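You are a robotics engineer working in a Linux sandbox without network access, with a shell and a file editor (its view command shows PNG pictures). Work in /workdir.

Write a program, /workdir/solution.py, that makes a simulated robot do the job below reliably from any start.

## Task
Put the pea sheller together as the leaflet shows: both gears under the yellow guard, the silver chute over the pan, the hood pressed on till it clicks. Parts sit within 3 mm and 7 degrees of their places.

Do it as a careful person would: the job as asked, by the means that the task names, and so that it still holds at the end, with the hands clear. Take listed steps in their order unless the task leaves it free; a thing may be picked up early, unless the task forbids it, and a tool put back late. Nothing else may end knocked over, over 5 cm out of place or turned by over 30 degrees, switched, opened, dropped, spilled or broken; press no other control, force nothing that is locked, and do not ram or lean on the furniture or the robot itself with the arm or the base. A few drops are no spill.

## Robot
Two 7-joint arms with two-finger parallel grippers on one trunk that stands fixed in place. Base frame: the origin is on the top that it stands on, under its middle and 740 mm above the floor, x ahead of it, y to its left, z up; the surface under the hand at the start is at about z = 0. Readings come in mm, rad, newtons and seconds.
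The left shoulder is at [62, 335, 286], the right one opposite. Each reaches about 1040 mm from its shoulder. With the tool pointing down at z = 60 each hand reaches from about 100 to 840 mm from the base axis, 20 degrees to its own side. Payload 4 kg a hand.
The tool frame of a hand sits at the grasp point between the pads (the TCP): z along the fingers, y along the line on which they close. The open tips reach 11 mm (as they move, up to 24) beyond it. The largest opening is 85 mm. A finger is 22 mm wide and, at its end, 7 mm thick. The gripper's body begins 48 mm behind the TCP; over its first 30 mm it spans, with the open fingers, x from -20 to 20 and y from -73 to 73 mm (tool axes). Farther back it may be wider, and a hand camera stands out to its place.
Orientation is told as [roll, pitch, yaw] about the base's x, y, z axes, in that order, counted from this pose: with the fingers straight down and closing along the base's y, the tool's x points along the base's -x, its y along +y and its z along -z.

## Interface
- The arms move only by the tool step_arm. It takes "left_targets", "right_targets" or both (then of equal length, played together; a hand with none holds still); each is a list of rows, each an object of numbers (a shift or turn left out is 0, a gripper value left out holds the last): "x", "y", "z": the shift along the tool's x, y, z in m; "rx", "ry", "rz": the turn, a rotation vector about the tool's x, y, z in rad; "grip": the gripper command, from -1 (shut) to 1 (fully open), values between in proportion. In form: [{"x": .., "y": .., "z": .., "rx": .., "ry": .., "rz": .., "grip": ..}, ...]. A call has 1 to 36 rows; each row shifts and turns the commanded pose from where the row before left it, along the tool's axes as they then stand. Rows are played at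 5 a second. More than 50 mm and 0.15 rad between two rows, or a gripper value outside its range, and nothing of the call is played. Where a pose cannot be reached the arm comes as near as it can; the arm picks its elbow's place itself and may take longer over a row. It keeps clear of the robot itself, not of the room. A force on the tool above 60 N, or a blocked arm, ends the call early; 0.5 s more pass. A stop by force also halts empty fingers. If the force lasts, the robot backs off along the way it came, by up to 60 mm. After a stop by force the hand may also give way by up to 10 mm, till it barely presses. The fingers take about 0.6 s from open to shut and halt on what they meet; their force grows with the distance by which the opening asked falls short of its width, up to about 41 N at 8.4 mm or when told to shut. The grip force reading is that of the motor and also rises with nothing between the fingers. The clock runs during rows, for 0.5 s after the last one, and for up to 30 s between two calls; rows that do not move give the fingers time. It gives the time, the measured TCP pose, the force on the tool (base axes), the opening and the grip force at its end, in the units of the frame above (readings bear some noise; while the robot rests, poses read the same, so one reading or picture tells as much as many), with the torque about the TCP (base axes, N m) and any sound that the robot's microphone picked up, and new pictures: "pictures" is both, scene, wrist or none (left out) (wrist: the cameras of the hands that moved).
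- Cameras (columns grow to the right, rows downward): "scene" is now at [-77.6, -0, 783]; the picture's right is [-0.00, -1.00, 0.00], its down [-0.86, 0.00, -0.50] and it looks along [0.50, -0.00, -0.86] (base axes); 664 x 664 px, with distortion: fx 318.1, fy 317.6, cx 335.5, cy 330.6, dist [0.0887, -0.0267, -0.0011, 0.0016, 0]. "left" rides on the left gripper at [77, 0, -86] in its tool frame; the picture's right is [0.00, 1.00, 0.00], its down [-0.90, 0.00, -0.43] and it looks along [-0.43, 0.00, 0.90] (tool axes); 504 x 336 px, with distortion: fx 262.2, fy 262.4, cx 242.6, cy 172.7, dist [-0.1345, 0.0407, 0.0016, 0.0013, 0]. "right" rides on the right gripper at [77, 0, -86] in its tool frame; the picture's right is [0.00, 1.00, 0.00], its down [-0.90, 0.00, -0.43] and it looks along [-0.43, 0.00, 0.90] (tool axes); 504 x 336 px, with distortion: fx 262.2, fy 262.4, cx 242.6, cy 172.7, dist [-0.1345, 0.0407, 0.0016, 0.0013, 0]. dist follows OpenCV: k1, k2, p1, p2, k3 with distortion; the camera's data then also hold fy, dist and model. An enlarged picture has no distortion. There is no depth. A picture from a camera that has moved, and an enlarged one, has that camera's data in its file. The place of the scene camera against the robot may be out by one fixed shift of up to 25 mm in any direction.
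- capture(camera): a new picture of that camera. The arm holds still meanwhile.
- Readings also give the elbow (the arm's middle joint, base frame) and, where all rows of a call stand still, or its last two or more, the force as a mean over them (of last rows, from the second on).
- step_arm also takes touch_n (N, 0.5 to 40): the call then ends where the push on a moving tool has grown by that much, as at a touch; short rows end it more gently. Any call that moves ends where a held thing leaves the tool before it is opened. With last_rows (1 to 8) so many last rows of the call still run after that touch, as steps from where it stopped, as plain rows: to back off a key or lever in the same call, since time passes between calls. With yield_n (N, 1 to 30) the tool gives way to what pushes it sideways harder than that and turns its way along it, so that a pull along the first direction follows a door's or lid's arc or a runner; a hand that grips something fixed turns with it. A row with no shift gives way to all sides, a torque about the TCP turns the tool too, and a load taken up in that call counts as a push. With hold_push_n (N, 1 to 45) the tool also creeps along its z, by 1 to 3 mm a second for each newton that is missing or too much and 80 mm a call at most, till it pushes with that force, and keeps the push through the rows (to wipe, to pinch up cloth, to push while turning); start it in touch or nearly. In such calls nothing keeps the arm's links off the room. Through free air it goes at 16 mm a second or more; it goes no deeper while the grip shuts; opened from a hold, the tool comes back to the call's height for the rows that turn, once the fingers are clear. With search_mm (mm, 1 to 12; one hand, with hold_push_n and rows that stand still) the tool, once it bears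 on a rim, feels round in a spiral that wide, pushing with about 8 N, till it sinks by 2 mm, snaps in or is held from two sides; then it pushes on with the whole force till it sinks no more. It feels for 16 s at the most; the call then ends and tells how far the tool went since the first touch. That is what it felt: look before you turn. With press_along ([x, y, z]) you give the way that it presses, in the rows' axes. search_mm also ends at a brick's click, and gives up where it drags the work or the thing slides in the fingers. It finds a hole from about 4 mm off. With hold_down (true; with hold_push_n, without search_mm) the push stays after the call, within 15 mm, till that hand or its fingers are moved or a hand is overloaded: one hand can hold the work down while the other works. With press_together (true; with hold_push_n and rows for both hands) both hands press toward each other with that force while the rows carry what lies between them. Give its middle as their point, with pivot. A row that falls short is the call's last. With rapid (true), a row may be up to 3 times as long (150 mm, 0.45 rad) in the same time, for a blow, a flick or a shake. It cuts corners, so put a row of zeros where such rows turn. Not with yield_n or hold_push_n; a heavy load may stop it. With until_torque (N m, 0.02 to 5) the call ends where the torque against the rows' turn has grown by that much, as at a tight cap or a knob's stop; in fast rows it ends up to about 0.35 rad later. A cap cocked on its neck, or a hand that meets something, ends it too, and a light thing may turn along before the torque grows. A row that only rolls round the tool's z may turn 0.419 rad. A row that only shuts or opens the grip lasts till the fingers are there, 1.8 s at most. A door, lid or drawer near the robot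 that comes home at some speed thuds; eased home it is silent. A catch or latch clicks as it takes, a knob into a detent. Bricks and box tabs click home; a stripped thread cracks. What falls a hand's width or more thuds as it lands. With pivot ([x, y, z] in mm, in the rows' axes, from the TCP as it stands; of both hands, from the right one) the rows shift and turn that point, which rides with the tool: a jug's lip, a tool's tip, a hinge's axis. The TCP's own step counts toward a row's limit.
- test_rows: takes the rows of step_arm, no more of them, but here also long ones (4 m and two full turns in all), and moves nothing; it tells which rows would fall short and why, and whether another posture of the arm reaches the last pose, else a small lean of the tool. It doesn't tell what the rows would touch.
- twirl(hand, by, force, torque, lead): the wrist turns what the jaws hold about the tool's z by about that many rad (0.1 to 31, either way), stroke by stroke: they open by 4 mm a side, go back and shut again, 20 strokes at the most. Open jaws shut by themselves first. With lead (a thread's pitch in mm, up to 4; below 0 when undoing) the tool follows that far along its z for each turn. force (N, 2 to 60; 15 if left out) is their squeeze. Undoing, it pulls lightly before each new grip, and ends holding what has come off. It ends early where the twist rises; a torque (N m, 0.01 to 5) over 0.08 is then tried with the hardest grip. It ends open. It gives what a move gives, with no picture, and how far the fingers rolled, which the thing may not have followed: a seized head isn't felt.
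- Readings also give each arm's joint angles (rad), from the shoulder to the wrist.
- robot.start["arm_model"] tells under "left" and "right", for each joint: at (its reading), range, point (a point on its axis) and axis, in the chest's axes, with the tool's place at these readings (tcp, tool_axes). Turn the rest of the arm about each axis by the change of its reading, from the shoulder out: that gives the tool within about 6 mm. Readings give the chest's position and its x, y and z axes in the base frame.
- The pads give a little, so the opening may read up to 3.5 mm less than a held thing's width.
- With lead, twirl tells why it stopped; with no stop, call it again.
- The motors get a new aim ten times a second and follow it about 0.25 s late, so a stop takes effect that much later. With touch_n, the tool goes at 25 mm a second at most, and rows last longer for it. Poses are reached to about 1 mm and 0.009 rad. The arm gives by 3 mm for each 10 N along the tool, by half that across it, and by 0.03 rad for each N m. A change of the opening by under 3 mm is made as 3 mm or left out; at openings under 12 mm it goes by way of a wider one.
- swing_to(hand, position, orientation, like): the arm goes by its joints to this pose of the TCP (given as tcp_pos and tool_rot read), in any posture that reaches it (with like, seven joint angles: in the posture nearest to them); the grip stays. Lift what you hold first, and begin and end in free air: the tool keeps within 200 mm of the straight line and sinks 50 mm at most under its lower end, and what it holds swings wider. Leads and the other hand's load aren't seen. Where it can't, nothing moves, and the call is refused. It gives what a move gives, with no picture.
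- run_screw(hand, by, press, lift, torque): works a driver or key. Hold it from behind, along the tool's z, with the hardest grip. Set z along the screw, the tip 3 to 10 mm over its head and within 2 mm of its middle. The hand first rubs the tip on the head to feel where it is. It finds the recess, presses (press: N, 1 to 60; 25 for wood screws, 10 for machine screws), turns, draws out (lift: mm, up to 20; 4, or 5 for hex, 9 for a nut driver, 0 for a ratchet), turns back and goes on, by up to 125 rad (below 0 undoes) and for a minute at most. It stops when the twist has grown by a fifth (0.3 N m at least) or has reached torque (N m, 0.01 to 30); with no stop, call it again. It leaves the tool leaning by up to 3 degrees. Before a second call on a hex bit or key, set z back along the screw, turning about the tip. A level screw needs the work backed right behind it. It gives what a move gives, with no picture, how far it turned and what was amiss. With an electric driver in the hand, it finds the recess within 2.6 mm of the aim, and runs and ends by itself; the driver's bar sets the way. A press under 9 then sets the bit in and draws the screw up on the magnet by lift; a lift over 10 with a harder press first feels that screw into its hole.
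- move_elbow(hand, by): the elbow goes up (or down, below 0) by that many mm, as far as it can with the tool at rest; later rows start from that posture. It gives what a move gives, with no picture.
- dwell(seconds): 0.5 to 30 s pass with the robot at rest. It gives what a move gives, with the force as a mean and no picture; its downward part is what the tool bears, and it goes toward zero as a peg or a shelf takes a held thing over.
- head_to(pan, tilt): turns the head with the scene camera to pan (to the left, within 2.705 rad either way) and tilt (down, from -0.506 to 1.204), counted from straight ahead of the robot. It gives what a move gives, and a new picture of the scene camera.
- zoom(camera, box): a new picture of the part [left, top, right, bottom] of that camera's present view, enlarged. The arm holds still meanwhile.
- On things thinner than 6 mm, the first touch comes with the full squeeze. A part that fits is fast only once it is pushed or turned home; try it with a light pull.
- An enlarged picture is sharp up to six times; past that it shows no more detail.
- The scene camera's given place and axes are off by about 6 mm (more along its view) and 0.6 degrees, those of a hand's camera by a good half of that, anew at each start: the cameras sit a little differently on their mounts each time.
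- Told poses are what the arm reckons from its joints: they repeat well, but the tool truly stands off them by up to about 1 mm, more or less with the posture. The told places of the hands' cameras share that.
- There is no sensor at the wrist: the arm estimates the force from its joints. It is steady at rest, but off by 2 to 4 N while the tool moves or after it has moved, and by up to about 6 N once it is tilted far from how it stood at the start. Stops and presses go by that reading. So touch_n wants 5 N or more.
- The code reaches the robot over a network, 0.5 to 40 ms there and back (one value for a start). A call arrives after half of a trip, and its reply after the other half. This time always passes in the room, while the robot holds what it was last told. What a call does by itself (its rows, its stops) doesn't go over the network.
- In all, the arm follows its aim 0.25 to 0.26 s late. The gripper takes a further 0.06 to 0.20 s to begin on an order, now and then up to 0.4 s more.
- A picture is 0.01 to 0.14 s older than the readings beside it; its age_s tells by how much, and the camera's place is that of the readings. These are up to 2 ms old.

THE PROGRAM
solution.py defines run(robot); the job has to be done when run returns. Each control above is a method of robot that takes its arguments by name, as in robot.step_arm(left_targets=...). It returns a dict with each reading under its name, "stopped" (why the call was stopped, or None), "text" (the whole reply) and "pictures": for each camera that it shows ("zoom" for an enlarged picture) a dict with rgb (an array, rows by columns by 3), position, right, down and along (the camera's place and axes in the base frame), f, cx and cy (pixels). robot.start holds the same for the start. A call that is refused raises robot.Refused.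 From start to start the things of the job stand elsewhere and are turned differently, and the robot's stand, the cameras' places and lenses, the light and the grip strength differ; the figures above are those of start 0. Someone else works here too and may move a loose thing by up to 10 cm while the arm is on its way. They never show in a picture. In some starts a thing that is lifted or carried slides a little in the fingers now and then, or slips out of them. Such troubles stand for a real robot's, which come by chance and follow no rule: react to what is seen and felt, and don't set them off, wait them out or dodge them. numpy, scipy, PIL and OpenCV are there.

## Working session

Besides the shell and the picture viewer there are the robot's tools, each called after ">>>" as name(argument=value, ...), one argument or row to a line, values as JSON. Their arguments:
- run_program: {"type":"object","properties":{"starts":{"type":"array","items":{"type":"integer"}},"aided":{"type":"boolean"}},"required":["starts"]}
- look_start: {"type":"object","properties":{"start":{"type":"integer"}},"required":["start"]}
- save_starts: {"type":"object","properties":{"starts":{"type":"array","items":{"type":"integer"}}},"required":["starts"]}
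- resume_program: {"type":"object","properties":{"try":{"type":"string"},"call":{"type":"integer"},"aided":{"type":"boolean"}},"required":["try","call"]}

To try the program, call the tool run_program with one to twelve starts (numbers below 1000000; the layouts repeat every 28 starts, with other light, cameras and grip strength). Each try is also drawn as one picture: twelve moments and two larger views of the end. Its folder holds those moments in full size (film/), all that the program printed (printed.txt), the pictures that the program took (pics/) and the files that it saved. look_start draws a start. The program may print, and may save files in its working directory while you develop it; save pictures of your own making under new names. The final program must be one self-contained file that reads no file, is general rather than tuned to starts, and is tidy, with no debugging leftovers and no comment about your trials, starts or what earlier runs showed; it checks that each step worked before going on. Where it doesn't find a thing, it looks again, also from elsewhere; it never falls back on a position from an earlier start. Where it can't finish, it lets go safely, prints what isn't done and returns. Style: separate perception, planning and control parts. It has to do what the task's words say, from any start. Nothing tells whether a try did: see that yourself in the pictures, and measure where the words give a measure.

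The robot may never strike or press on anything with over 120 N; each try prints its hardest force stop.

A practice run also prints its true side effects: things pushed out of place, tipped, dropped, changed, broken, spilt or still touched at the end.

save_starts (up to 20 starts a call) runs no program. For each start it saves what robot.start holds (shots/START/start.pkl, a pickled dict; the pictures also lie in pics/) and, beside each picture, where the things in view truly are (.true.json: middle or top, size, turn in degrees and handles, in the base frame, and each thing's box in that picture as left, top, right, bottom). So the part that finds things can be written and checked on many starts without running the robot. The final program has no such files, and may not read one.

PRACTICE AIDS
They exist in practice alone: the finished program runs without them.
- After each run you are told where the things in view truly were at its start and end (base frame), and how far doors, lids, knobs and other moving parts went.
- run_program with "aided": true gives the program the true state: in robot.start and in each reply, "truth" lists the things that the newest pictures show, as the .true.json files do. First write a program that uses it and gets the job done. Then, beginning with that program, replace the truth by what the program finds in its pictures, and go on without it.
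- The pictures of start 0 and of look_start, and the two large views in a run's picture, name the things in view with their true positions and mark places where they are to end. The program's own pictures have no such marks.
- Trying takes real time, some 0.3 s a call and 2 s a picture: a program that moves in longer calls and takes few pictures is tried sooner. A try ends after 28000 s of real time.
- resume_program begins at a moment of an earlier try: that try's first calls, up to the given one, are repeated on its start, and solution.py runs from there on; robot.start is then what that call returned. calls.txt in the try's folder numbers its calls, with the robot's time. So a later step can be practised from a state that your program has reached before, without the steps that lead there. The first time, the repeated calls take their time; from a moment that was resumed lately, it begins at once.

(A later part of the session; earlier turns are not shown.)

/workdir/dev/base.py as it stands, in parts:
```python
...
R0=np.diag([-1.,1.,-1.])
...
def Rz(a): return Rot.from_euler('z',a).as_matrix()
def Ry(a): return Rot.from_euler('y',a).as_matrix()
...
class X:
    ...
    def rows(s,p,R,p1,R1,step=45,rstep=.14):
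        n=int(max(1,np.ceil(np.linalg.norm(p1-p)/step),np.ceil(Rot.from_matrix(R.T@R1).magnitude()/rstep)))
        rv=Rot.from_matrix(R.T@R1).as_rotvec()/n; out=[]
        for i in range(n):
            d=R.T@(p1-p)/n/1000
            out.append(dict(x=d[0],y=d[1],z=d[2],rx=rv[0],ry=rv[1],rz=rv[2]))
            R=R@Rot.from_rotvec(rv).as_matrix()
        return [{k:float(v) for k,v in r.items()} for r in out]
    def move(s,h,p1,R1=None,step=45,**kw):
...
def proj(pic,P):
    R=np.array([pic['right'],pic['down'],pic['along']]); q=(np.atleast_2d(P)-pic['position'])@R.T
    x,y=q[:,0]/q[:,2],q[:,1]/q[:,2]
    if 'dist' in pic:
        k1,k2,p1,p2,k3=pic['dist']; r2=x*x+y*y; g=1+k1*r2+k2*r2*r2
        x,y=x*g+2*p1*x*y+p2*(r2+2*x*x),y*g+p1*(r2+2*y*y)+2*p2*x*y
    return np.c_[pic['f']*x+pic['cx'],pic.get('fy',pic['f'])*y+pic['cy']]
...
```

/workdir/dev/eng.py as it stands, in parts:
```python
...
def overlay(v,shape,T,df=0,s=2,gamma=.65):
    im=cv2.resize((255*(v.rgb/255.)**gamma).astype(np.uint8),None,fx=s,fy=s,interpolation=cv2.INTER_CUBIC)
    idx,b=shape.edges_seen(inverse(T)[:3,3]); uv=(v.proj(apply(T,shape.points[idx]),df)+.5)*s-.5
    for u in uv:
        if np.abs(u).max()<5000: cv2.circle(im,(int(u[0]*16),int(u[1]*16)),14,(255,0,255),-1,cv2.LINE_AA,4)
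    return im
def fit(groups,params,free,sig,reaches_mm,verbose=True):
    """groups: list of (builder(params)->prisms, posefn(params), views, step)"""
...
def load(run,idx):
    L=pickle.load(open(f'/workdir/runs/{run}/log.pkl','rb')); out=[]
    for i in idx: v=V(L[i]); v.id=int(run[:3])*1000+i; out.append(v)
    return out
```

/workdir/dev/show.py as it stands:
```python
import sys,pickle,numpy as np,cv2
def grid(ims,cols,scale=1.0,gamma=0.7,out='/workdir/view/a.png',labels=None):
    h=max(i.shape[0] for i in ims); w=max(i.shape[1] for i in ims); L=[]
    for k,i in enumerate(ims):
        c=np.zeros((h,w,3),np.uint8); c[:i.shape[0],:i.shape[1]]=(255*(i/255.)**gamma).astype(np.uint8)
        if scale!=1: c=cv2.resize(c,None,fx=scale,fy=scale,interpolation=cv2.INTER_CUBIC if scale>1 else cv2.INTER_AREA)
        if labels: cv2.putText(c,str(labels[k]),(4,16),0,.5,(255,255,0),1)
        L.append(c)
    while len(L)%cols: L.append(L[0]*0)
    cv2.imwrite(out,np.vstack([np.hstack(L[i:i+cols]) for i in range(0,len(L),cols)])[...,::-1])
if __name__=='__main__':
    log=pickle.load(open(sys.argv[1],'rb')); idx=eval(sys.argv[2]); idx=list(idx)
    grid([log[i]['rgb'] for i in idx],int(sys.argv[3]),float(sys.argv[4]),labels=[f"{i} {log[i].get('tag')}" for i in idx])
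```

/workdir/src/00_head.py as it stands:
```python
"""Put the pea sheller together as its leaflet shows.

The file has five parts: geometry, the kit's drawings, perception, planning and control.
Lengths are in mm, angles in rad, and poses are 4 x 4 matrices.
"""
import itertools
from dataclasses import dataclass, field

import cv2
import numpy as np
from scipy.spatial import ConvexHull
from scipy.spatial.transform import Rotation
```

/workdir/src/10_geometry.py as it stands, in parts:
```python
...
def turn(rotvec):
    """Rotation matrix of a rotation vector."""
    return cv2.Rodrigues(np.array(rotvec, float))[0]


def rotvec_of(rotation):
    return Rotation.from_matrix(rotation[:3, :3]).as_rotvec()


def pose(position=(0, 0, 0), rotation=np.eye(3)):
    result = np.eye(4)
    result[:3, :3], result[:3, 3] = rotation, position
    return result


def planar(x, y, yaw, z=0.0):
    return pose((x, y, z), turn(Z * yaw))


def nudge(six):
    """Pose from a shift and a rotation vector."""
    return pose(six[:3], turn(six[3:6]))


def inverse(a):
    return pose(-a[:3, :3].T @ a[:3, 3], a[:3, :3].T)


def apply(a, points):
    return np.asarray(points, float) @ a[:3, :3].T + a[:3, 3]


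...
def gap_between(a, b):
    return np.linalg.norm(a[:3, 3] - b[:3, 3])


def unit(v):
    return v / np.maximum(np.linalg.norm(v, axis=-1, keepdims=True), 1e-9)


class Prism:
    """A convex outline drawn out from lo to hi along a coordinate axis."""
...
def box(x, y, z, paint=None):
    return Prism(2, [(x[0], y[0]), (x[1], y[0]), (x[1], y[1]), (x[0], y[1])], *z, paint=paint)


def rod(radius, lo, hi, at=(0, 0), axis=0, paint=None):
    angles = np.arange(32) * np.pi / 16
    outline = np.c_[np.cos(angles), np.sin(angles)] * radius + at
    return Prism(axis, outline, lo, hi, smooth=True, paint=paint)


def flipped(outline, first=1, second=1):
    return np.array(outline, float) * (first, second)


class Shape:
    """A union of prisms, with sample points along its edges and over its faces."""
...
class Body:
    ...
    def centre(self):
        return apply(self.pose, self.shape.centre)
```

View /workdir/view/a.png

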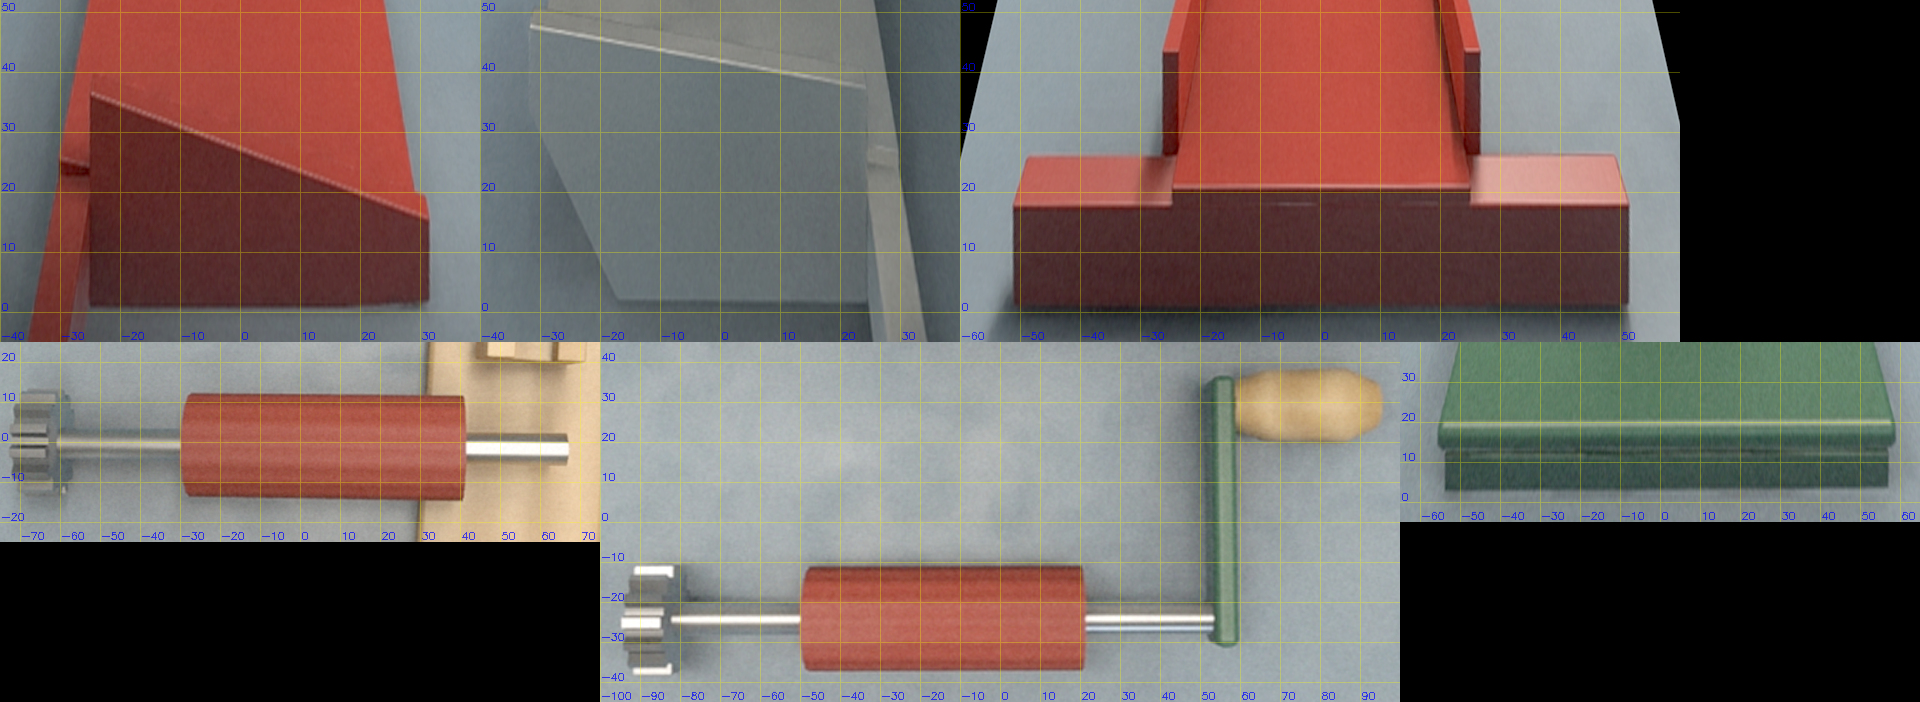

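```bash
cd /workdir/dev; cat > fit_parts.py <<'E'
from eng import *
def G(P,pre): return type('g',(),{k[len(pre):]:v for k,v in P.items() if k.startswith(pre)})
def block(P,name,top,bot):
    g=G(P,'k_'); H=P['k_H'+name]; pr=[box((-g.hx,g.hx),(-g.g,g.g),(g.d*bot,H-g.d*top))]
    for s in(-1,1):
        o=[(g.b-g.c1,0),(g.b,g.c2),(g.b,H-g.c2),(g.b-g.c1,H)]+([(g.g+g.c3,H),(g.g,H-g.c4)] if top else [(g.g,H)])+([(g.g,g.c4),(g.g+g.c3,0)] if bot else [(g.g,0)])
        pr.append(Prism(0,flipped(o,s),-g.hx,g.hx))
        for t in(-1,1): pr.append(Prism(1,flipped([(g.f0,g.c6),(g.f0+g.c5,0),(g.hx,0),(g.hx,H),(g.f0+g.c5,H),(g.f0,H-g.c6)],t),s*(g.b-g.c1),s*g.hy))
    return pr
def hull(P):
    g=G(P,'h_')
    return [box((-g.bx,g.bx),(g.y0,g.y1),(0,g.bz)),Prism(0,[(g.y0,g.f0),(g.y0,g.bz),(g.ye,g.f2),(g.ye,g.f1)],-g.x0,g.x0)]+[Prism(0,[(g.wy,0),(g.wy,g.w0),(g.we,g.w1),(g.we,0)],s*g.x0,s*g.x1) for s in(-1,1)]
def feed(P):
    g=G(P,'f_')
    return [box((-g.bx,g.bx),(g.y0,g.y1),(0,g.bz)),Prism(0,[(g.y1,g.f0),(g.y1,g.bz),(g.ye,g.f2),(g.ye,g.f1)],-g.x0,g.x0)]+[Prism(0,[(g.wy,0),(g.wy,g.w0),(g.we,g.w1),(g.we,g.w2),(g.wb,0)],s*g.x0,s*g.x1) for s in(-1,1)]
def guard(P):
    g=G(P,'g_')
    return [box((-g.x,g.x),(-g.y,g.y),(g.H-g.t,g.H)),box((-g.x,-g.x+g.t),(-g.y,g.y),(0,g.H-g.t))]+[box((-g.x+g.t,g.x),(s*(g.y-g.t),s*g.y),(0,g.H-g.t)) for s in(-1,1)]
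def pan(P):
    g=G(P,'p_')
    return [box((-g.x,g.x),(-g.y,g.y),(0,g.fl))]+[box((s*(g.x-g.t),s*g.x),(-g.y,g.y),(g.fl,g.H)) for s in(-1,1)]+[box((-g.x+g.t,g.x-g.t),(s*(g.y-g.t),s*g.y),(g.fl,g.H)) for s in(-1,1)]
def hood(P):
    g=G(P,'o_')
    return [box((-g.x,g.x),(-g.y,g.y),(g.z0,g.z1)),box((-g.fx,g.fx),(-g.fy,g.fy),(g.z1,g.H))]+[Prism(0,flipped([(g.s0+g.c,0),(g.s1,0),(g.s1,g.z0),(g.s0,g.z0),(g.s0,g.cz)],s),-g.sx,g.sx) for s in(-1,1)]+[Prism(1,flipped([(g.t0,g.tz),(g.t1-g.tc,g.tz),(g.t1,g.tz+g.tcz),(g.t1,g.z0),(g.t0,g.z0)],s),t*g.ty0,t*g.ty1) for s in(-1,1) for t in(-1,1)]
def roller(P,crank):
    g=G(P,'r_'); pr=[rod(g.R,-g.L,g.L),rod(g.gr,g.g0,g.g1),rod(g.r,g.g1,g.a0 if crank else g.e)]
    if crank: pr+=[box((g.a0,g.a1),(-g.ay,g.ay),(g.az0,g.az1)),rod(g.hr,g.h0,g.h1,(0,g.hz))]
    return pr
D=dict(k_hx=9.5,k_hy=14.5,k_g=4.5,k_d=4.2,k_b=10.5,k_c1=1.2,k_c2=2,k_c3=1.5,k_c4=2,k_f0=6.5,k_c5=1.3,k_c6=2,k_Hb=14,k_Hn=27,k_Hp=20,
 h_bx=51.3,h_y0=-31.5,h_y1=-25.3,h_bz=17,h_f0=20,h_f1=3,h_f2=0,h_ye=31.5,h_x0=24,h_x1=27,h_wy=-25.5,h_we=31.5,h_w0=36,h_w1=15,
 f_bx=51.3,f_y1=31.5,f_y0=25.3,f_bz=17,f_f0=20,f_f1=32,f_f2=29,f_ye=-31.5,f_x0=24,f_x1=27,f_wy=25,f_we=-31.5,f_w0=36,f_w1=46,f_w2=30,f_wb=-17,
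 g_x=12,g_y=21,g_H=75,g_t=3,p_x=28.5,p_y=43.5,p_H=34,p_t=2,p_fl=2,
 o_x=58.3,o_y=26.5,o_z0=10,o_z1=15,o_fx=20,o_fy=5,o_H=31,o_s0=22.5,o_s1=26,o_c=1.5,o_cz=3,o_sx=57.5,o_t0=36,o_t1=39.5,o_tz=3,o_tc=1.5,o_tcz=3,o_ty0=14,o_ty1=21,
 r_R=12.5,r_L=35,r_gr=12.3,r_g0=-76,r_g1=-66,r_r=3.8,r_e=59,r_a0=67.5,r_a1=73,r_ay=6,r_az0=-60,r_az1=6,r_hr=9,r_h0=80,r_h1=100,r_hz=-54)
if __name__=='__main__':
    P=pickle.load(open('/workdir/dev/frameP3.pkl','rb')); P={k:v for k,v in P.items() if k.startswith('left')}; P.update(D)
    sig={f'{h}_c{i}':.01 for h in('left','right') for i in(3,4,5)}
    S={'b':(lambda P:block(P,'b',1,0),[0,1,2],.7),'n':(lambda P:block(P,'n',1,1),[4,5,6,7],.7),'q':(lambda P:block(P,'p',0,1),[8,9,10,11],.7),
       'h':(hull,range(12,19),1.5),'f':(feed,range(19,25),1.5),'g':(guard,range(25,32),1.5),'p':(pan,range(32,36),1.5),'o':(hood,range(36,42),1.5),
       'r':(lambda P:roller(P,0),range(42,46),1.2),'c':(lambda P:roller(P,1),range(46,50),1.2)}
    groups={}; pv={}
    for k,(b,idx,step) in S.items():
        vs=load('005_start7',idx); t=vs[0].p['truth']; T0=planar(*t['centre'][:2],np.radians(t['yaw']))
        if k=='r': T0=T0@pose((0,0,18),turn(-Y*np.radians(6)))@pose((8.5,0,0))
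        if k=='c': T0=T0@pose((-16,-25,12.5),turn(X*np.radians(87)))
        n6=[f'{k}{k}{i}' for i in range(6)]; pv[k]=n6 if k in 'rc' else [n6[i] for i in(0,1,2,5)]
        sig.update({n6[2]:.3 if k not in 'rc' else 1,n6[3]:.05,n6[4]:.03,n6[5]:.03}); 
        groups[k]=(b,lambda P,T0=T0,n6=n6:T0@nudge([P.get(a,0) for a in n6]),vs,step)
    vv=lambda ks:[f'v{v.id}_{i}' for k in ks for v in groups[k][2] for i in range(3)]
    sig.update({k:.05 for k in vv(S)})
    ov=[]
    for ks,pre in(('bnq','k_'),('hfg',('h_','f_','g_')),('porc',('p_','o_','r_'))):
        Gs=[groups[k] for k in ks]; fr=sum([pv[k] for k in ks],[])+([f'right_c{i}' for i in range(6)] if ks=='porc' else [])
        P,camT=fit(Gs,P,fr,sig,[3,2,1.5,1,1],verbose=False)
        dims=[k for k in D if k.startswith(pre) and not k.startswith(('o_t','o_c','o_s0','h_f2'))]; sig.update({k:.5 for k in dims})
        P,camT=fit(Gs,P,fr+vv(ks)+dims,sig,[1,.7,.5,.5,.4,.3] if ks=='bnq' else [2,1.5,1,.7,.7,.5])
        for k in ks:
            b,pf,vs,st=groups[k]; sh=Shape(b(P),st)
            ov+=[overlay(v,sh,camT(P,v)@pf(P),s=1)[::-1,::-1].copy() for v in ([vs[-1],vs[1]] if k in 'hf' else [vs[-1]])]
    pickle.dump(P,open('partsP.pkl','wb')); grid(ov,4,.95,gamma=1)
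E
time python3 fit_parts.py
```

```text
n 4999 median |r| 0.067
{'bb0': -0.14, 'bb1': -0.1, 'bb2': -0.35, 'bb5': -0.0095, 'nn0': 0.05, 'nn1': 0.61, 'nn2': -0.11, 'nn5': -0.007, 'qq0': -0.73, 'qq1': 0.07, 'qq2': -0.55, 'qq5': -0.0075, 'k_hx': 9.44, 'k_hy': 14.33, 'k_g': 4.45, 'k_d': 4.46, 'k_b': 10.64, 'k_c1': 1.1, 'k_c2': 1.26, 'k_c3': 1.53, 'k_c4': 1.63, 'k_f0': 6.48, 'k_c5': 1.22, 'k_c6': 1.93, 'k_Hb': 13.98, 'k_Hn': 27.0, 'k_Hp': 19.9}
n 7350 median |r| 0.085
{'hh0': 0.2, 'hh1': 0.0, 'hh2': 0.6, 'hh5': 0.0007, 'ff0': 1.33, 'ff1': -0.36, 'ff2': 0.79, 'ff5': -0.0042, 'gg0': -0.46, 'gg1': -0.27, 'gg2': -0.04, 'gg5': 0.0017, 'h_bx': 51.47, 'h_y0': -31.4, 'h_y1': -25.56, 'h_bz': 16.96, 'h_f0': 19.83, 'h_f1': 2.86, 'h_ye': 31.5, 'h_x0': 25.08, 'h_x1': 27.94, 'h_wy': -25.35, 'h_we': 31.51, 'h_w0': 35.03, 'h_w1': 14.0, 'f_bx': 51.25, 'f_y1': 31.18, 'f_y0': 25.35, 'f_bz': 16.82, 'f_f0': 20.03, 'f_f1': 30.99, 'f_f2': 30.67, 'f_ye': -31.5, 'f_x0': 23.75, 'f_x1': 26.55, 'f_wy': 25.11, 'f_we': -31.41, 'f_w0': 34.95, 'f_w1': 44.85, 'f_w2': 30.29, 'f_wb': -16.93, 'g_x': 11.84, 'g_y': 20.83, 'g_H': 74.7, 'g_t': 2.72}
n 8643 median |r| 0.102
{'pp0': 0.04, 'pp1': -0.06, 'pp2': 0.81, 'pp5': 0.0063, 'oo0': -0.46, 'oo1': 0.61, 'oo2': -0.36, 'oo5': 0.0163, 'rr0': -0.33, 'rr1': 0.03, 'rr2': 0.79, 'rr3': 0.0204, 'rr4': 0.0204, 'rr5': 0.0015, 'cc0': 0.48, 'cc1': 1.33, 'cc2': 0.07, 'cc3': -0.0096, 'cc4': 0.0128, 'cc5': -0.0079, 'right_c0': 0.63, 'right_c1': -1.01, 'right_c2': -1.4, 'right_c3': -0.0002, 'right_c4': 0.0048, 'right_c5': -0.0109, 'p_x': 28.5, 'p_y': 43.62, 'p_H': 33.86, 'p_t': 1.64, 'p_fl': 1.57, 'o_x': 58.17, 'o_y': 25.84, 'o_z0': 10.64, 'o_z1': 15.94, 'o_fx': 19.95, 'o_fy': 5.05, 'o_H': 30.67, 'o_s1': 26.05, 'o_sx': 57.33, 'r_R': 13.02, 'r_L': 34.06, 'r_gr': 12.18, 'r_g0': -76.3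, 'r_g1': -66.88, 'r_r': 3.98, 'r_e': 59.23, 'r_a0': 67.53, 'r_a1': 72.24, 'r_ay': 6.03, 'r_az0': -60.05, 'r_az1': 6.47, 'r_hr': 9.27, 'r_h0': 80.44, 'r_h1': 100.1, 'r_hz': -53.36}
real	0m27.505s
user	0m30.588s
sys	0m0.650s
```

View /workdir/view/a.png

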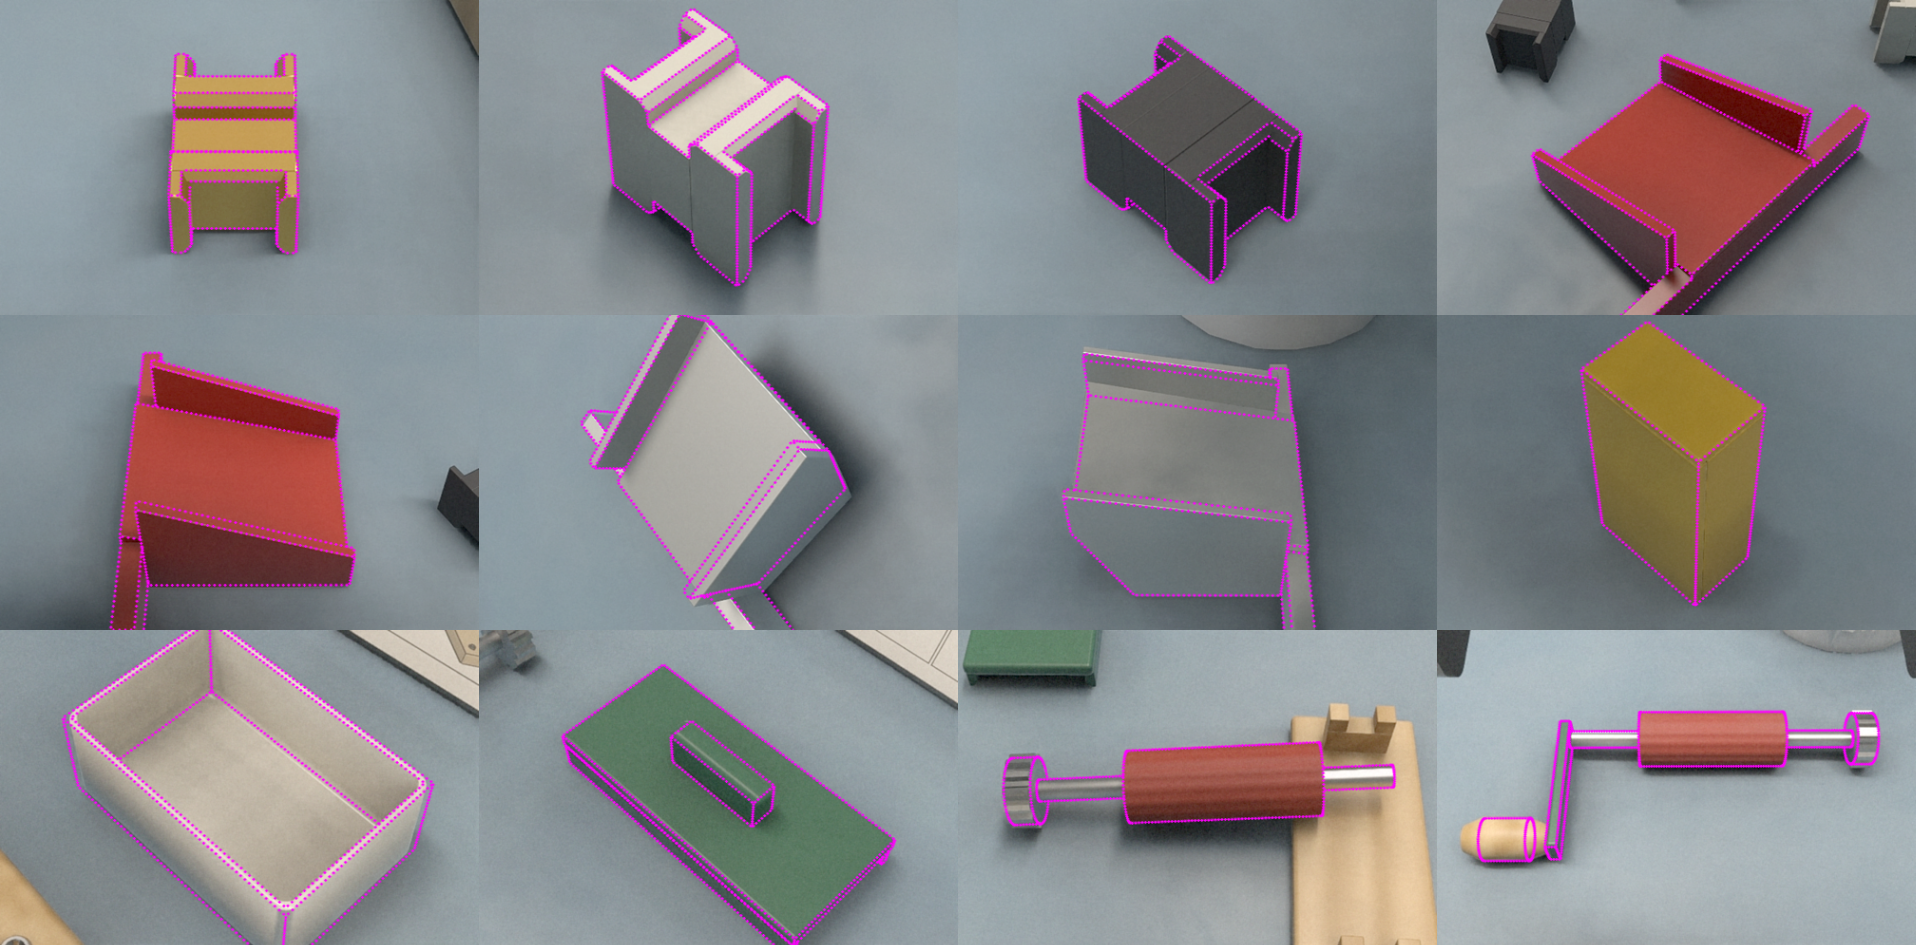

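```bash
cd /workdir/dev; cat > /tmp/a.py <<'E'
import sys; sys.path.insert(0,'/workdir/dev')
from fit_parts import *
P=pickle.load(open('partsP.pkl','rb')); P.update(f_x0=25,f_x1=28,ff0=0,ff2=0,hh2=0,f_f2=28.5,f_w0=35.5,f_w1=45.5)
sig={}; gs=[]
for k,b,idx in(('h',hull,range(12,19)),('f',feed,range(19,25))):
    vs=load('005_start7',idx); t=vs[0].p['truth']; T0=planar(*t['centre'][:2],np.radians(t['yaw'])); n6=[f'{k}{k}{i}' for i in range(6)]
    gs.append((b,lambda P,T0=T0,n6=n6:T0@nudge([P.get(a,0) for a in n6]),vs,1.5))
vv=[f'v{v.id}_{i}' for g in gs for v in g[2] for i in range(3)]; sig.update({k:.05 for k in vv}); sig.update(hh5=.03,ff5=.03)
for k in vv: P[k]=0
fr=['hh0','hh1','hh5','ff0','ff1','ff5']
P,camT=fit(gs,P,fr,sig,[2,1.5,1,1],verbose=False)
dims=[k for k in D if k.startswith(('h_','f_')) and k!='h_f2']; sig.update({k:.5 for k in dims})
P,camT=fit(gs,P,fr+vv+dims,sig,[1.5,1,.7,.7,.5])
ov=[overlay(v,Shape(feed(P)),camT(P,v)@gs[1][1](P),s=1.2) for v in [gs[1][2][-1]]]
vs=load('006_start7',[9,11]); gs=[]; fr=[]
for k,v,yaw in(('a',vs[0],0),('b',vs[1],np.pi/2)):
    n6=[f'u{k}{i}' for i in range(6)]; T0=planar(380,-131,yaw,480-41); fr+=n6; sig.update({n:.03 for n in n6[3:]})
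    gs.append((hood,lambda P,T0=T0,n6=n6:T0@nudge([P.get(a,0) for a in n6]),[v],1))
P,camT=fit(gs,P,fr,sig,[4,3,2,1.5,1,1],verbose=False)
dims=[k for k in D if k.startswith(('o_t','o_c','o_s','o_z','o_y'))]; sig.update({k:.5 for k in dims})
P,camT=fit(gs,P,fr+dims,sig,[1.5,1,.7,.7,.5])
ov+=[overlay(g[2][0],Shape(hood(P),1),camT(P,g[2][0])@g[1](P),s=1.2) for g in gs]
grid(ov,3,gamma=1)
E
python3 /tmp/a.py
cd ..; cat dev/base.py > solution.py; cat >> solution.py <<'E'
class Timed:
    def __init__(s,r): s.r=r; s.start=r.start; s.Refused=r.Refused; s.t={}; s.sim=0
    def __getattr__(s,n):
        def f(**k):
            t=time.time(); res=getattr(s.r,n)(**k); a=s.t.setdefault(n,[0,0,0]); a[0]+=1; a[1]+=time.time()-t
            if 't' in res: a[2]+=res['t']-s.sim; s.sim=res['t']
            return res
        return f
def run(robot):
    t0=time.time(); robot=Timed(robot); x=X(robot); moves=[]
    import builtins; pr=builtins.print; builtins.print=lambda *a,**k:None
    def mv(h,p,R):
        q0=x.last[h+'_joint angles']; a=x.pose(h); x.move(h,p,R); moves.append((h,q0,a,(np.array(p,float),R),x.last[h+'_joint angles'],x.pose(h)))
    mv('left',[330,300,430],R0); mv('right',[330,-430,430],R0)
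    pic=robot.capture(camera='scene')['pictures']['scene']; pics=[pic]
    for cx,cy in [(220,130),(220,-330),(680,100),(680,-320)]:
        u=proj(pic,np.array([[cx+a,cy+b,0.] for a in(-250,250 if cx<400 else 380) for b in(-240,240)])); c=(u.min(0)+u.max(0))/2; r=(u.max(0)-u.min(0)).max()/2
        pics.append(robot.zoom(camera='scene',box=[int(v) for v in np.clip([*(c-r),*(c+r)],0,664)])['pictures']['zoom'])
    rng=np.random.default_rng(int(abs(robot.start['left_tcp_pos'][0])*10))
    for k in range(3):
        mv('right',[rng.uniform(200,650),rng.uniform(-350,0),rng.uniform(290,380)],Rz(rng.uniform(-1.8,0.3))@Ry(rng.uniform(-.3,.3))@R0)
    p,R=x.pose('right'); robot.test_rows(right_targets=x.rows(p,R,p+[50,0,-200],R,100))
    pickle.dump(dict(pics=pics,moves=moves,start=robot.start),open('log.pkl','wb'))
    builtins.print=pr
    print(round(t0)%10000,round(time.time())%10000,{k:np.round(v,1).tolist() for k,v in robot.t.items()})
E
```

```text
n 6044 median |r| 0.093
{'hh0': 0.2, 'hh1': 0.05, 'hh5': 0.0007, 'ff0': -0.05, 'ff1': -0.26, 'ff5': -0.0043, 'h_bx': 51.48, 'h_y0': -31.44, 'h_y1': -25.62, 'h_bz': 17.54, 'h_f0': 20.35, 'h_f1': 3.23, 'h_ye': 31.6, 'h_x0': 25.12, 'h_x1': 27.97, 'h_wy': -25.36, 'h_we': 31.51, 'h_w0': 35.41, 'h_w1': 14.37, 'f_bx': 51.34, 'f_y1': 31.13, 'f_y0': 25.23, 'f_bz': 17.58, 'f_f0': 20.76, 'f_f1': 31.71, 'f_f2': 28.51, 'f_ye': -31.63, 'f_x0': 25.15, 'f_x1': 27.91, 'f_wy': 25.21, 'f_we': -31.48, 'f_w0': 35.69, 'f_w1': 45.6, 'f_w2': 30.79, 'f_wb': -16.65}
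n 1990 median |r| 0.056
{'ua0': -0.58, 'ua1': -5.32, 'ua2': 0.44, 'ua3': 0.0176, 'ua4': 0.007, 'ua5': 0.0085, 'ub0': 9.3, 'ub1': 0.28, 'ub2': -5.19, 'ub3': 0.003, 'ub4': -0.0153, 'ub5': 0.0003, 'o_y': 25.6, 'o_z0': 11.05, 'o_z1': 14.94, 'o_s0': 22.21, 'o_s1': 25.6, 'o_c': 1.35, 'o_cz': 3.01, 'o_sx': 57.18, 'o_t0': 35.93, 'o_t1': 39.56, 'o_tz': 3.26, 'o_tc': 1.38, 'o_tcz': 2.98, 'o_ty0': 15.2, 'o_ty1': 21.53}
```

View /workdir/view/a.png

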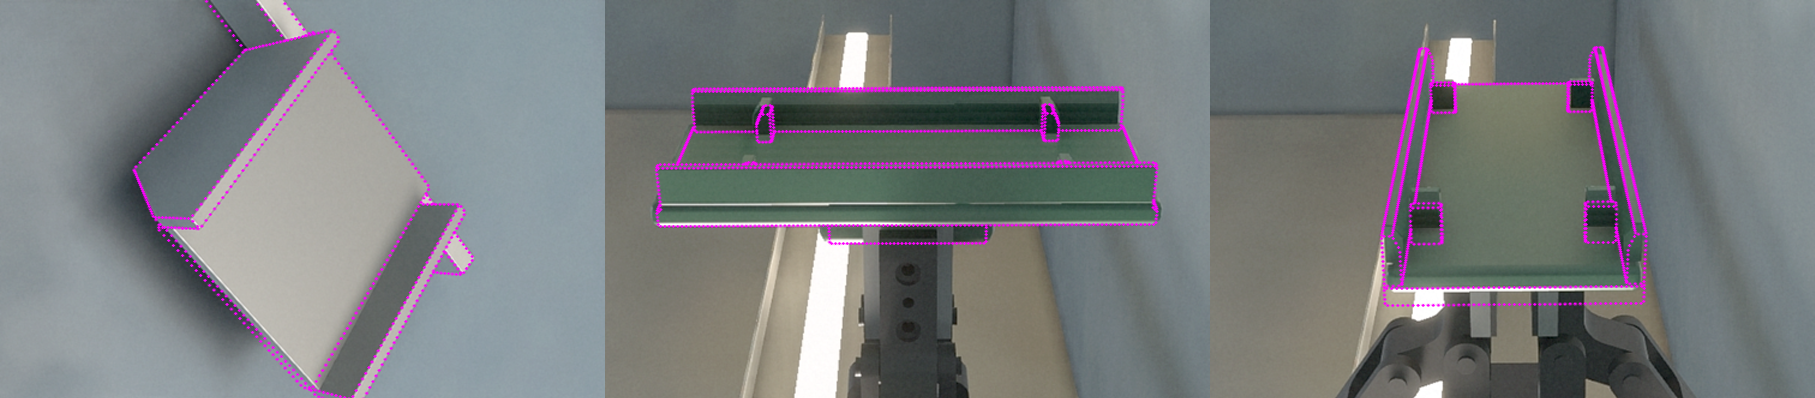

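>>> run_program(
  starts=[0,1,14,20],
  aided=true,
)

```text
start 0: the program ran to its end; ended at 11 s after 11 calls; force stops 0; side effects: none; picture: runs/007_start0/film.png
truly, at the start (base frame, mm): pea pan middle [522.0, -221.0, 17.0], turned 130.0 degrees; bronze bearing middle [198.0, 190.0, 7.0], turned -35.0 degrees; bronze bearing middle [215.0, -317.0, 7.0], turned 159.0 degrees; nylon bearing middle [217.0, -200.0, 13.0], turned 136.0 degrees; nylon bearing middle [443.0, 103.0, 13.0], turned -175.0 degrees; pressure block middle [282.0, 46.0, 10.0], turned -125.0 degrees; pressure block middle [401.0, -182.0, 10.0], turned 64.0 degrees; crank roller middle [782.0, -136.0, 11.0], turned -2.0 degrees; plain roller middle [730.0, 36.0, 16.0], turned 77.0 degrees; feed chute middle [309.0, 134.0, 23.0], turned 171.0 degrees; hull chute middle [278.0, -45.0, 18.0], turned 4.0 degrees; gear guard middle [129.0, -202.0, 38.0], turned -29.0 degrees; roller hood middle [921.0, 75.0, 16.0], turned 137.0 degrees
truly, at the end (base frame, mm): pea pan middle [522.0, -221.0, 17.0], turned 130.0 degrees; bronze bearing middle [198.0, 190.0, 7.0], turned -35.0 degrees; bronze bearing middle [215.0, -317.0, 7.0], turned 159.0 degrees; nylon bearing middle [217.0, -200.0, 13.0], turned 136.0 degrees; nylon bearing middle [443.0, 103.0, 13.0], turned -175.0 degrees; pressure block middle [282.0, 46.0, 10.0], turned -125.0 degrees; pressure block middle [401.0, -182.0, 10.0], turned 64.0 degrees; crank roller middle [782.0, -136.0, 11.0], turned -2.0 degrees; plain roller middle [730.0, 36.0, 16.0], turned 77.0 degrees; feed chute middle [309.0, 134.0, 23.0], turned 171.0 degrees; hull chute middle [278.0, -45.0, 18.0], turned 4.0 degrees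; gear guard middle [129.0, -202.0, 38.0], turned -29.0 degrees; roller hood middle [921.0, 75.0, 16.0], turned 137.0 degrees; roller rest middle [738.0, -23.0, 14.0], turned 31.0 degrees
6698 6741 {'step_arm': [5.0, 34.6, 11.2], 'capture': [1.0, 1.9, 0.0], 'zoom': [4.0, 6.3, 0.0], 'test_rows': [1.0, 0.1, 0.0]}

start 1: the program ran to its end; ended at 9 s after 11 calls; force stops 0; side effects: none; picture: runs/007_start1/film.png
truly, at the start (base frame, mm): pea pan middle [307.0, 151.0, 17.0], turned -75.0 degrees; bronze bearing middle [342.0, -256.0, 7.0], turned -114.0 degrees; bronze bearing middle [132.0, -28.0, 7.0], turned -97.0 degrees; nylon bearing middle [228.0, -53.0, 13.0], turned -55.0 degrees; nylon bearing middle [525.0, -154.0, 13.0], turned 42.0 degrees; pressure block middle [139.0, -80.0, 10.0], turned -132.0 degrees; pressure block middle [284.0, -212.0, 10.0], turned -53.0 degrees; crank roller middle [675.0, -226.0, 11.0], turned 9.0 degrees; plain roller middle [543.0, -40.0, 13.0], turned -113.0 degrees; feed chute middle [62.0, -175.0, 23.0], turned -11.0 degrees; hull chute middle [28.0, 128.0, 18.0], turned 117.0 degrees; gear guard middle [196.0, 30.0, 38.0], turned 116.0 degrees; roller hood middle [851.0, -21.0, 16.0], turned 87.0 degrees; leaflet middle [621.0, 311.0, 133.0], turned 4.0 degrees
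truly, at the end (base frame, mm): pea pan middle [307.0, 151.0, 17.0], turned -75.0 degrees; bronze bearing middle [342.0, -256.0, 7.0], turned -114.0 degrees; bronze bearing middle [132.0, -28.0, 7.0], turned -97.0 degrees; nylon bearing middle [228.0, -53.0, 13.0], turned -55.0 degrees; nylon bearing middle [525.0, -154.0, 13.0], turned 42.0 degrees; pressure block middle [139.0, -80.0, 10.0], turned -132.0 degrees; pressure block middle [284.0, -212.0, 10.0], turned -53.0 degrees; crank roller middle [675.0, -226.0, 11.0], turned 9.0 degrees; plain roller middle [543.0, -40.0, 13.0], turned -113.0 degrees; feed chute middle [62.0, -175.0, 23.0], turned -11.0 degrees; hull chute middle [28.0, 128.0, 18.0], turned 117.0 degrees; gear guard middle [196.0, 30.0, 38.0], turned 116.0 degrees; roller hood middle [851.0, -21.0, 16.0], turned 87.0 degrees
6699 6737 {'step_arm': [5.0, 30.8, 9.4], 'capture': [1.0, 1.5, 0.0], 'zoom': [4.0, 5.9, 0.0], 'test_rows': [1.0, 0.1, 0.0]}

start 14: the program ran to its end; ended at 14 s after 11 calls; force stops 0; side effects: none; picture: runs/007_start14/film.png
truly, at the start (base frame, mm): pea pan middle [495.0, -285.0, 17.0], turned -179.0 degrees; bronze bearing middle [370.0, -236.0, 7.0], turned 89.0 degrees; bronze bearing middle [525.0, 98.0, 7.0], turned -129.0 degrees; nylon bearing middle [392.0, 120.0, 13.0], turned -59.0 degrees; nylon bearing middle [435.0, -206.0, 13.0], turned -46.0 degrees; pressure block middle [116.0, 9.0, 10.0], turned 83.0 degrees; pressure block middle [348.0, 73.0, 10.0], turned 81.0 degrees; crank roller middle [818.0, -189.0, 11.0], turned 34.0 degrees; plain roller middle [756.0, 130.0, 13.0], turned -8.0 degrees; feed chute middle [273.0, -20.0, 23.0], turned -175.0 degrees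; hull chute middle [251.0, -190.0, 18.0], turned 113.0 degrees; gear guard middle [298.0, 129.0, 38.0], turned -68.0 degrees; roller hood middle [868.0, 26.0, 16.0], turned 88.0 degrees; leaflet middle [733.0, 262.0, 133.0], turned 0.0 degrees
truly, at the end (base frame, mm): pea pan middle [495.0, -285.0, 17.0], turned -179.0 degrees; bronze bearing middle [370.0, -236.0, 7.0], turned 89.0 degrees; bronze bearing middle [525.0, 98.0, 7.0], turned -129.0 degrees; nylon bearing middle [392.0, 120.0, 13.0], turned -59.0 degrees; nylon bearing middle [435.0, -206.0, 13.0], turned -46.0 degrees; pressure block middle [116.0, 9.0, 10.0], turned 83.0 degrees; pressure block middle [348.0, 73.0, 10.0], turned 81.0 degrees; crank roller middle [818.0, -189.0, 11.0], turned 34.0 degrees; plain roller middle [756.0, 130.0, 13.0], turned -8.0 degrees; feed chute middle [273.0, -20.0, 23.0], turned -175.0 degrees; hull chute middle [251.0, -190.0, 18.0], turned 113.0 degrees; gear guard middle [298.0, 129.0, 38.0], turned -68.0 degrees; roller hood middle [868.0, 26.0, 16.0], turned 88.0 degrees; roller rest middle [740.0, -10.0, 14.0], turned 0.0 degrees
6699 6750 {'step_arm': [5.0, 41.5, 14.0], 'capture': [1.0, 3.6, 0.0], 'zoom': [4.0, 5.9, 0.0], 'test_rows': [1.0, 0.1, 0.0]}

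start 20: the program ran to its end; ended at 10 s after 11 calls; force stops 0; side effects: none; picture: runs/007_start20/film.png
truly, at the start (base frame, mm): pea pan middle [457.0, -77.0, 17.0], turned -113.0 degrees; bronze bearing middle [27.0, 206.0, 7.0], turned 60.0 degrees; bronze bearing middle [254.0, 109.0, 7.0], turned 123.0 degrees; nylon bearing middle [106.0, -209.0, 13.0], turned -35.0 degrees; nylon bearing middle [135.0, 164.0, 13.0], turned -47.0 degrees; pressure block middle [276.0, 334.0, 10.0], turned 101.0 degrees; pressure block middle [109.0, 35.0, 10.0], turned -83.0 degrees; crank roller middle [178.0, -404.0, 11.0], turned -94.0 degrees; plain roller middle [71.0, -118.0, 13.0], turned 38.0 degrees; feed chute middle [299.0, 218.0, 23.0], turned -22.0 degrees; hull chute middle [453.0, 60.0, 18.0], turned -129.0 degrees; gear guard middle [489.0, 196.0, 38.0], turned -39.0 degrees; roller hood middle [386.0, -349.0, 16.0], turned 125.0 degrees; leaflet middle [568.0, -384.0, 133.0], turned -87.0 degrees; roller rest middle [290.0, -340.0, 14.0], turned -90.0 degrees
truly, at the end (base frame, mm): pea pan middle [457.0, -77.0, 17.0], turned -113.0 degrees; bronze bearing middle [27.0, 206.0, 7.0], turned 60.0 degrees; bronze bearing middle [254.0, 109.0, 7.0], turned 123.0 degrees; nylon bearing middle [106.0, -209.0, 13.0], turned -35.0 degrees; nylon bearing middle [135.0, 164.0, 13.0], turned -47.0 degrees; pressure block middle [276.0, 334.0, 10.0], turned 101.0 degrees; pressure block middle [109.0, 35.0, 10.0], turned -83.0 degrees; crank roller middle [178.0, -404.0, 11.0], turned -94.0 degrees; plain roller middle [71.0, -118.0, 13.0], turned 38.0 degrees; feed chute middle [299.0, 218.0, 23.0], turned -22.0 degrees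; hull chute middle [453.0, 60.0, 18.0], turned -129.0 degrees; gear guard middle [489.0, 196.0, 38.0], turned -39.0 degrees; roller hood middle [386.0, -349.0, 16.0], turned 125.0 degrees; leaflet middle [568.0, -384.0, 133.0], turned -87.0 degrees; roller rest middle [290.0, -340.0, 14.0], turned -90.0 degrees
6697 6740 {'step_arm': [5.0, 34.8, 10.3], 'capture': [1.0, 1.3, 0.0], 'zoom': [4.0, 6.3, 0.0], 'test_rows': [1.0, 0.6, 0.0]}
```

```bash
cd /workdir
cat > dev/kin.py <<'E'
from eng import *
class K:
    def __init__(s,start,h):
        m=start['arm_model'][h]; s.at=np.array(m['at']); s.pt=np.array(m['point'])+start['chest position']; s.ax=unit(np.array(m['axis'])); s.rng=np.array(m['range'])
        s.T=pose(np.array(m['tcp'])+start['chest position'],np.array(m['tool_axes']).T)
    def fk(s,q):
        T=np.eye(4); P=[];A=[]
        for i in range(7):
            P.append(apply(T,s.pt[i])); A.append(T[:3,:3]@s.ax[i]); R=turn(s.ax[i]*(q[i]-s.at[i])); T=T@pose(s.pt[i]-R@s.pt[i],R)
        return T@s.T,np.array(P),np.array(A)
    def jac(s,q):
        T,P,A=s.fk(q); return T,np.vstack([np.cross(A,T[:3,3]-P).T/1000,A.T]),P
    def swivel(s,q):
        T,P,A=s.fk(q); S,E,W=P[1],P[3],P[5]; u=unit(W-S); up=unit(Z-u*u[2]); side=np.cross(up,u); e=E-S; return np.arctan2(e@side,e@up)
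    def follow(s,q,T0,T1,W=np.ones(7),n=60):
        q=np.array(q,float); rv=rotvec_of(inverse(T0)@T1)
        for k in range(1,n+3):
            a=min(1,k/n); G=pose(T0[:3,3]*(1-a)+T1[:3,3]*a,T0[:3,:3]@turn(rv*a)); T,J,P=s.jac(q)
            e=np.r_[(G[:3,3]-T[:3,3])/1000,rotvec_of(G[:3,:3]@T[:3,:3].T)]; Jw=J/W
            q=q+Jw.T@np.linalg.solve(Jw@J.T+1e-6*np.eye(6),e)
        return q
if __name__=='__main__':
  import glob
  np.set_printoptions(precision=2,suppress=True,linewidth=200)
  for f in sorted(glob.glob('/workdir/runs/007*/log.pkl')):
    d=pickle.load(open(f,'rb')); ks={h:K(d['start'],h) for h in('left','right')}
    for h,q0,a,b,q1,c in d['moves']:
        k=ks[h]; qp=k.follow(q0,pose(*a),pose(*c))
        print(h,np.array(q1),qp-q1,'sw %.2f -> %.2f pred %.2f'%(k.swivel(q0),k.swivel(q1),k.swivel(qp)),'fkerr %.1f'%gap_between(k.fk(q1)[0],pose(*c)),c[0]-b[0])
E
cd dev; python3 kin.py; python3 - <<'E'
from show import *
d=pickle.load(open('/workdir/runs/007_start0/log.pkl','rb')); e=pickle.load(open('/workdir/runs/007_start20/log.pkl','rb'))
grid([p['rgb'] for p in d['pics']]+[e['pics'][0]['rgb']],3,.85,gamma=1); print([p['f'] for p in d['pics']])
E
```

```text
left [ 0.15 -0.1   0.04  1.55  0.    1.68  3.03] [ 0.02  0.    0.01  0.    0.    0.   -0.  ] sw 0.07 -> 0.00 pred 0.01 fkerr 0.7 [-0.3 -1.   0.4]
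right [ 1.63 -0.67  0.96  1.54  0.58  1.95  2.6 ] [-0.  0. -0.  0. -0. -0. -0.] sw -0.75 -> -1.24 pred -1.23 fkerr 0.5 [-0.7 -0.7  0.2]
right [ 3.04 -0.76  1.89  1.15  0.91  1.55  2.18] [ 0.  0.  0. -0. -0. -0. -0.] sw -1.24 -> -0.88 pred -0.88 fkerr 0.2 [-0.52  0.38 -3.1 ]
right [ 2.5  -0.38  1.74  1.76  0.21  1.27  1.3 ] [ 0.   -0.01 -0.   -0.    0.01  0.   -0.01] sw -0.88 -> -0.49 pred -0.50 fkerr 0.4 [ 0.32  0.34 -0.63]
right [ 2.86 -0.76  2.11  0.96  0.49  1.65  1.28] [-0. -0.  0.  0. -0. -0. -0.] sw -0.49 -> -0.76 pred -0.76 fkerr 0.5 [0.4  1.93 0.72]
left [-0.04 -0.1  -0.13  1.55 -0.01  1.68  3.06] [ 0.01 -0.    0.01  0.    0.   -0.   -0.  ] sw 0.11 -> -0.03 pred -0.03 fkerr 0.6 [0.  0.7 0. ]
right [-1.57  0.53 -2.    1.5   0.5   1.84  2.8 ] [ 0.    0.   -0.   -0.    0.    0.   -0.01] sw -0.78 -> -0.95 pred -0.95 fkerr 0.4 [-0.6 -0.2 -0.3]
right [-0.81  0.5  -1.04  1.49  0.21  1.34  1.3 ] [-0.    0.   -0.01 -0.    0.01  0.   -0.01] sw -0.95 -> -0.54 pred -0.54 fkerr 0.6 [ 0.49 -0.79 -1.17]
right [-0.37  0.67 -0.99  1.16  0.71  1.53  1.79] [-0.    0.   -0.01 -0.    0.01  0.01 -0.01] sw -0.54 -> -0.67 pred -0.68 fkerr 0.3 [-0.12  0.    0.98]
right [-0.56  0.64 -1.17  1.15  0.56  1.71  2.14] [ 0.   -0.    0.01  0.   -0.01 -0.    0.  ] sw -0.67 -> -0.77 pred -0.76 fkerr 0.3 [-0.58 -0.5  -0.35]
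left [-0.08 -0.1  -0.16  1.55 -0.02  1.68  3.06] [-0.37 -0.   -0.32 -0.01 -0.03  0.    0.05] sw 0.28 -> -0.03 pred -0.10 fkerr 0.7 [-0.2  0.   0.1]
right [-1.64  0.45 -1.93  1.49  0.43  1.79  2.91] [ 0.33 -0.51  1.07  0.   -0.48 -0.11  0.67] sw -0.39 -> -0.79 pred 0.10 fkerr 0.4 [1.  1.2 0.5]
right [-2.22  0.28 -2.74  2.07 -0.12  1.13  0.87] [ 0.    0.    0.    0.    0.   -0.   -0.01] sw -0.79 -> -0.13 pred -0.13 fkerr 0.9 [-1.2  -0.51 -0.61]
right [-2.53 -0.73 -2.49  0.91 -0.36  1.53  2.5 ] [-0.08  0.03 -0.21  0.    0.14 -0.03 -0.08] sw -0.13 -> 0.50 pred 0.34 fkerr 0.7 [0.42 1.4  0.12]
right [-2.   -0.3  -2.59  1.54 -0.08  1.15  2.77] [ 0. -0.  0. -0. -0.  0.  0.] sw 0.50 -> 0.23 pred 0.23 fkerr 0.7 [-1.19 -0.08  0.1 ]
left [-0.09 -0.1  -0.17  1.55 -0.02  1.68  3.06] [-0.07  0.   -0.06 -0.   -0.01 -0.    0.01] sw 0.27 -> -0.04 pred -0.05 fkerr 0.7 [ 0.   0.5 -0.3]
right [ 1.65 -0.68  0.95  1.54  0.59  1.96  2.58] [ 0.05 -0.04 -0.03 -0.    0.03  0.04 -0.06] sw -0.85 -> -1.25 pred -1.33 fkerr 0.2 [-0.2  0.2  0.2]
right [ 3.06 -0.93  1.68  0.81  1.09  1.87  2.3 ] [ 0.01  0.06  0.19 -0.   -0.16 -0.07  0.05] sw -1.25 -> -1.23 pred -1.03 fkerr 0.6 [ 0.24 -0.61 -2.04]
right [ 3.04 -0.86  1.73  0.87  0.98  1.92  1.46] [ 0.    0.02  0.05  0.   -0.04 -0.02  0.02] sw -1.23 -> -1.13 pred -1.08 fkerr 0.6 [-0.4   0.09  0.29]
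right [ 2.6  -1.    1.47  1.25  0.77  1.86  1.71] [ 0.  0.  0. -0. -0. -0.  0.] sw -1.13 -> -1.34 pred -1.34 fkerr 0.6 [ 0.62 -0.56  0.29]
[318.1, 956.1, 883.1, 1289.8, 1227.6]
```

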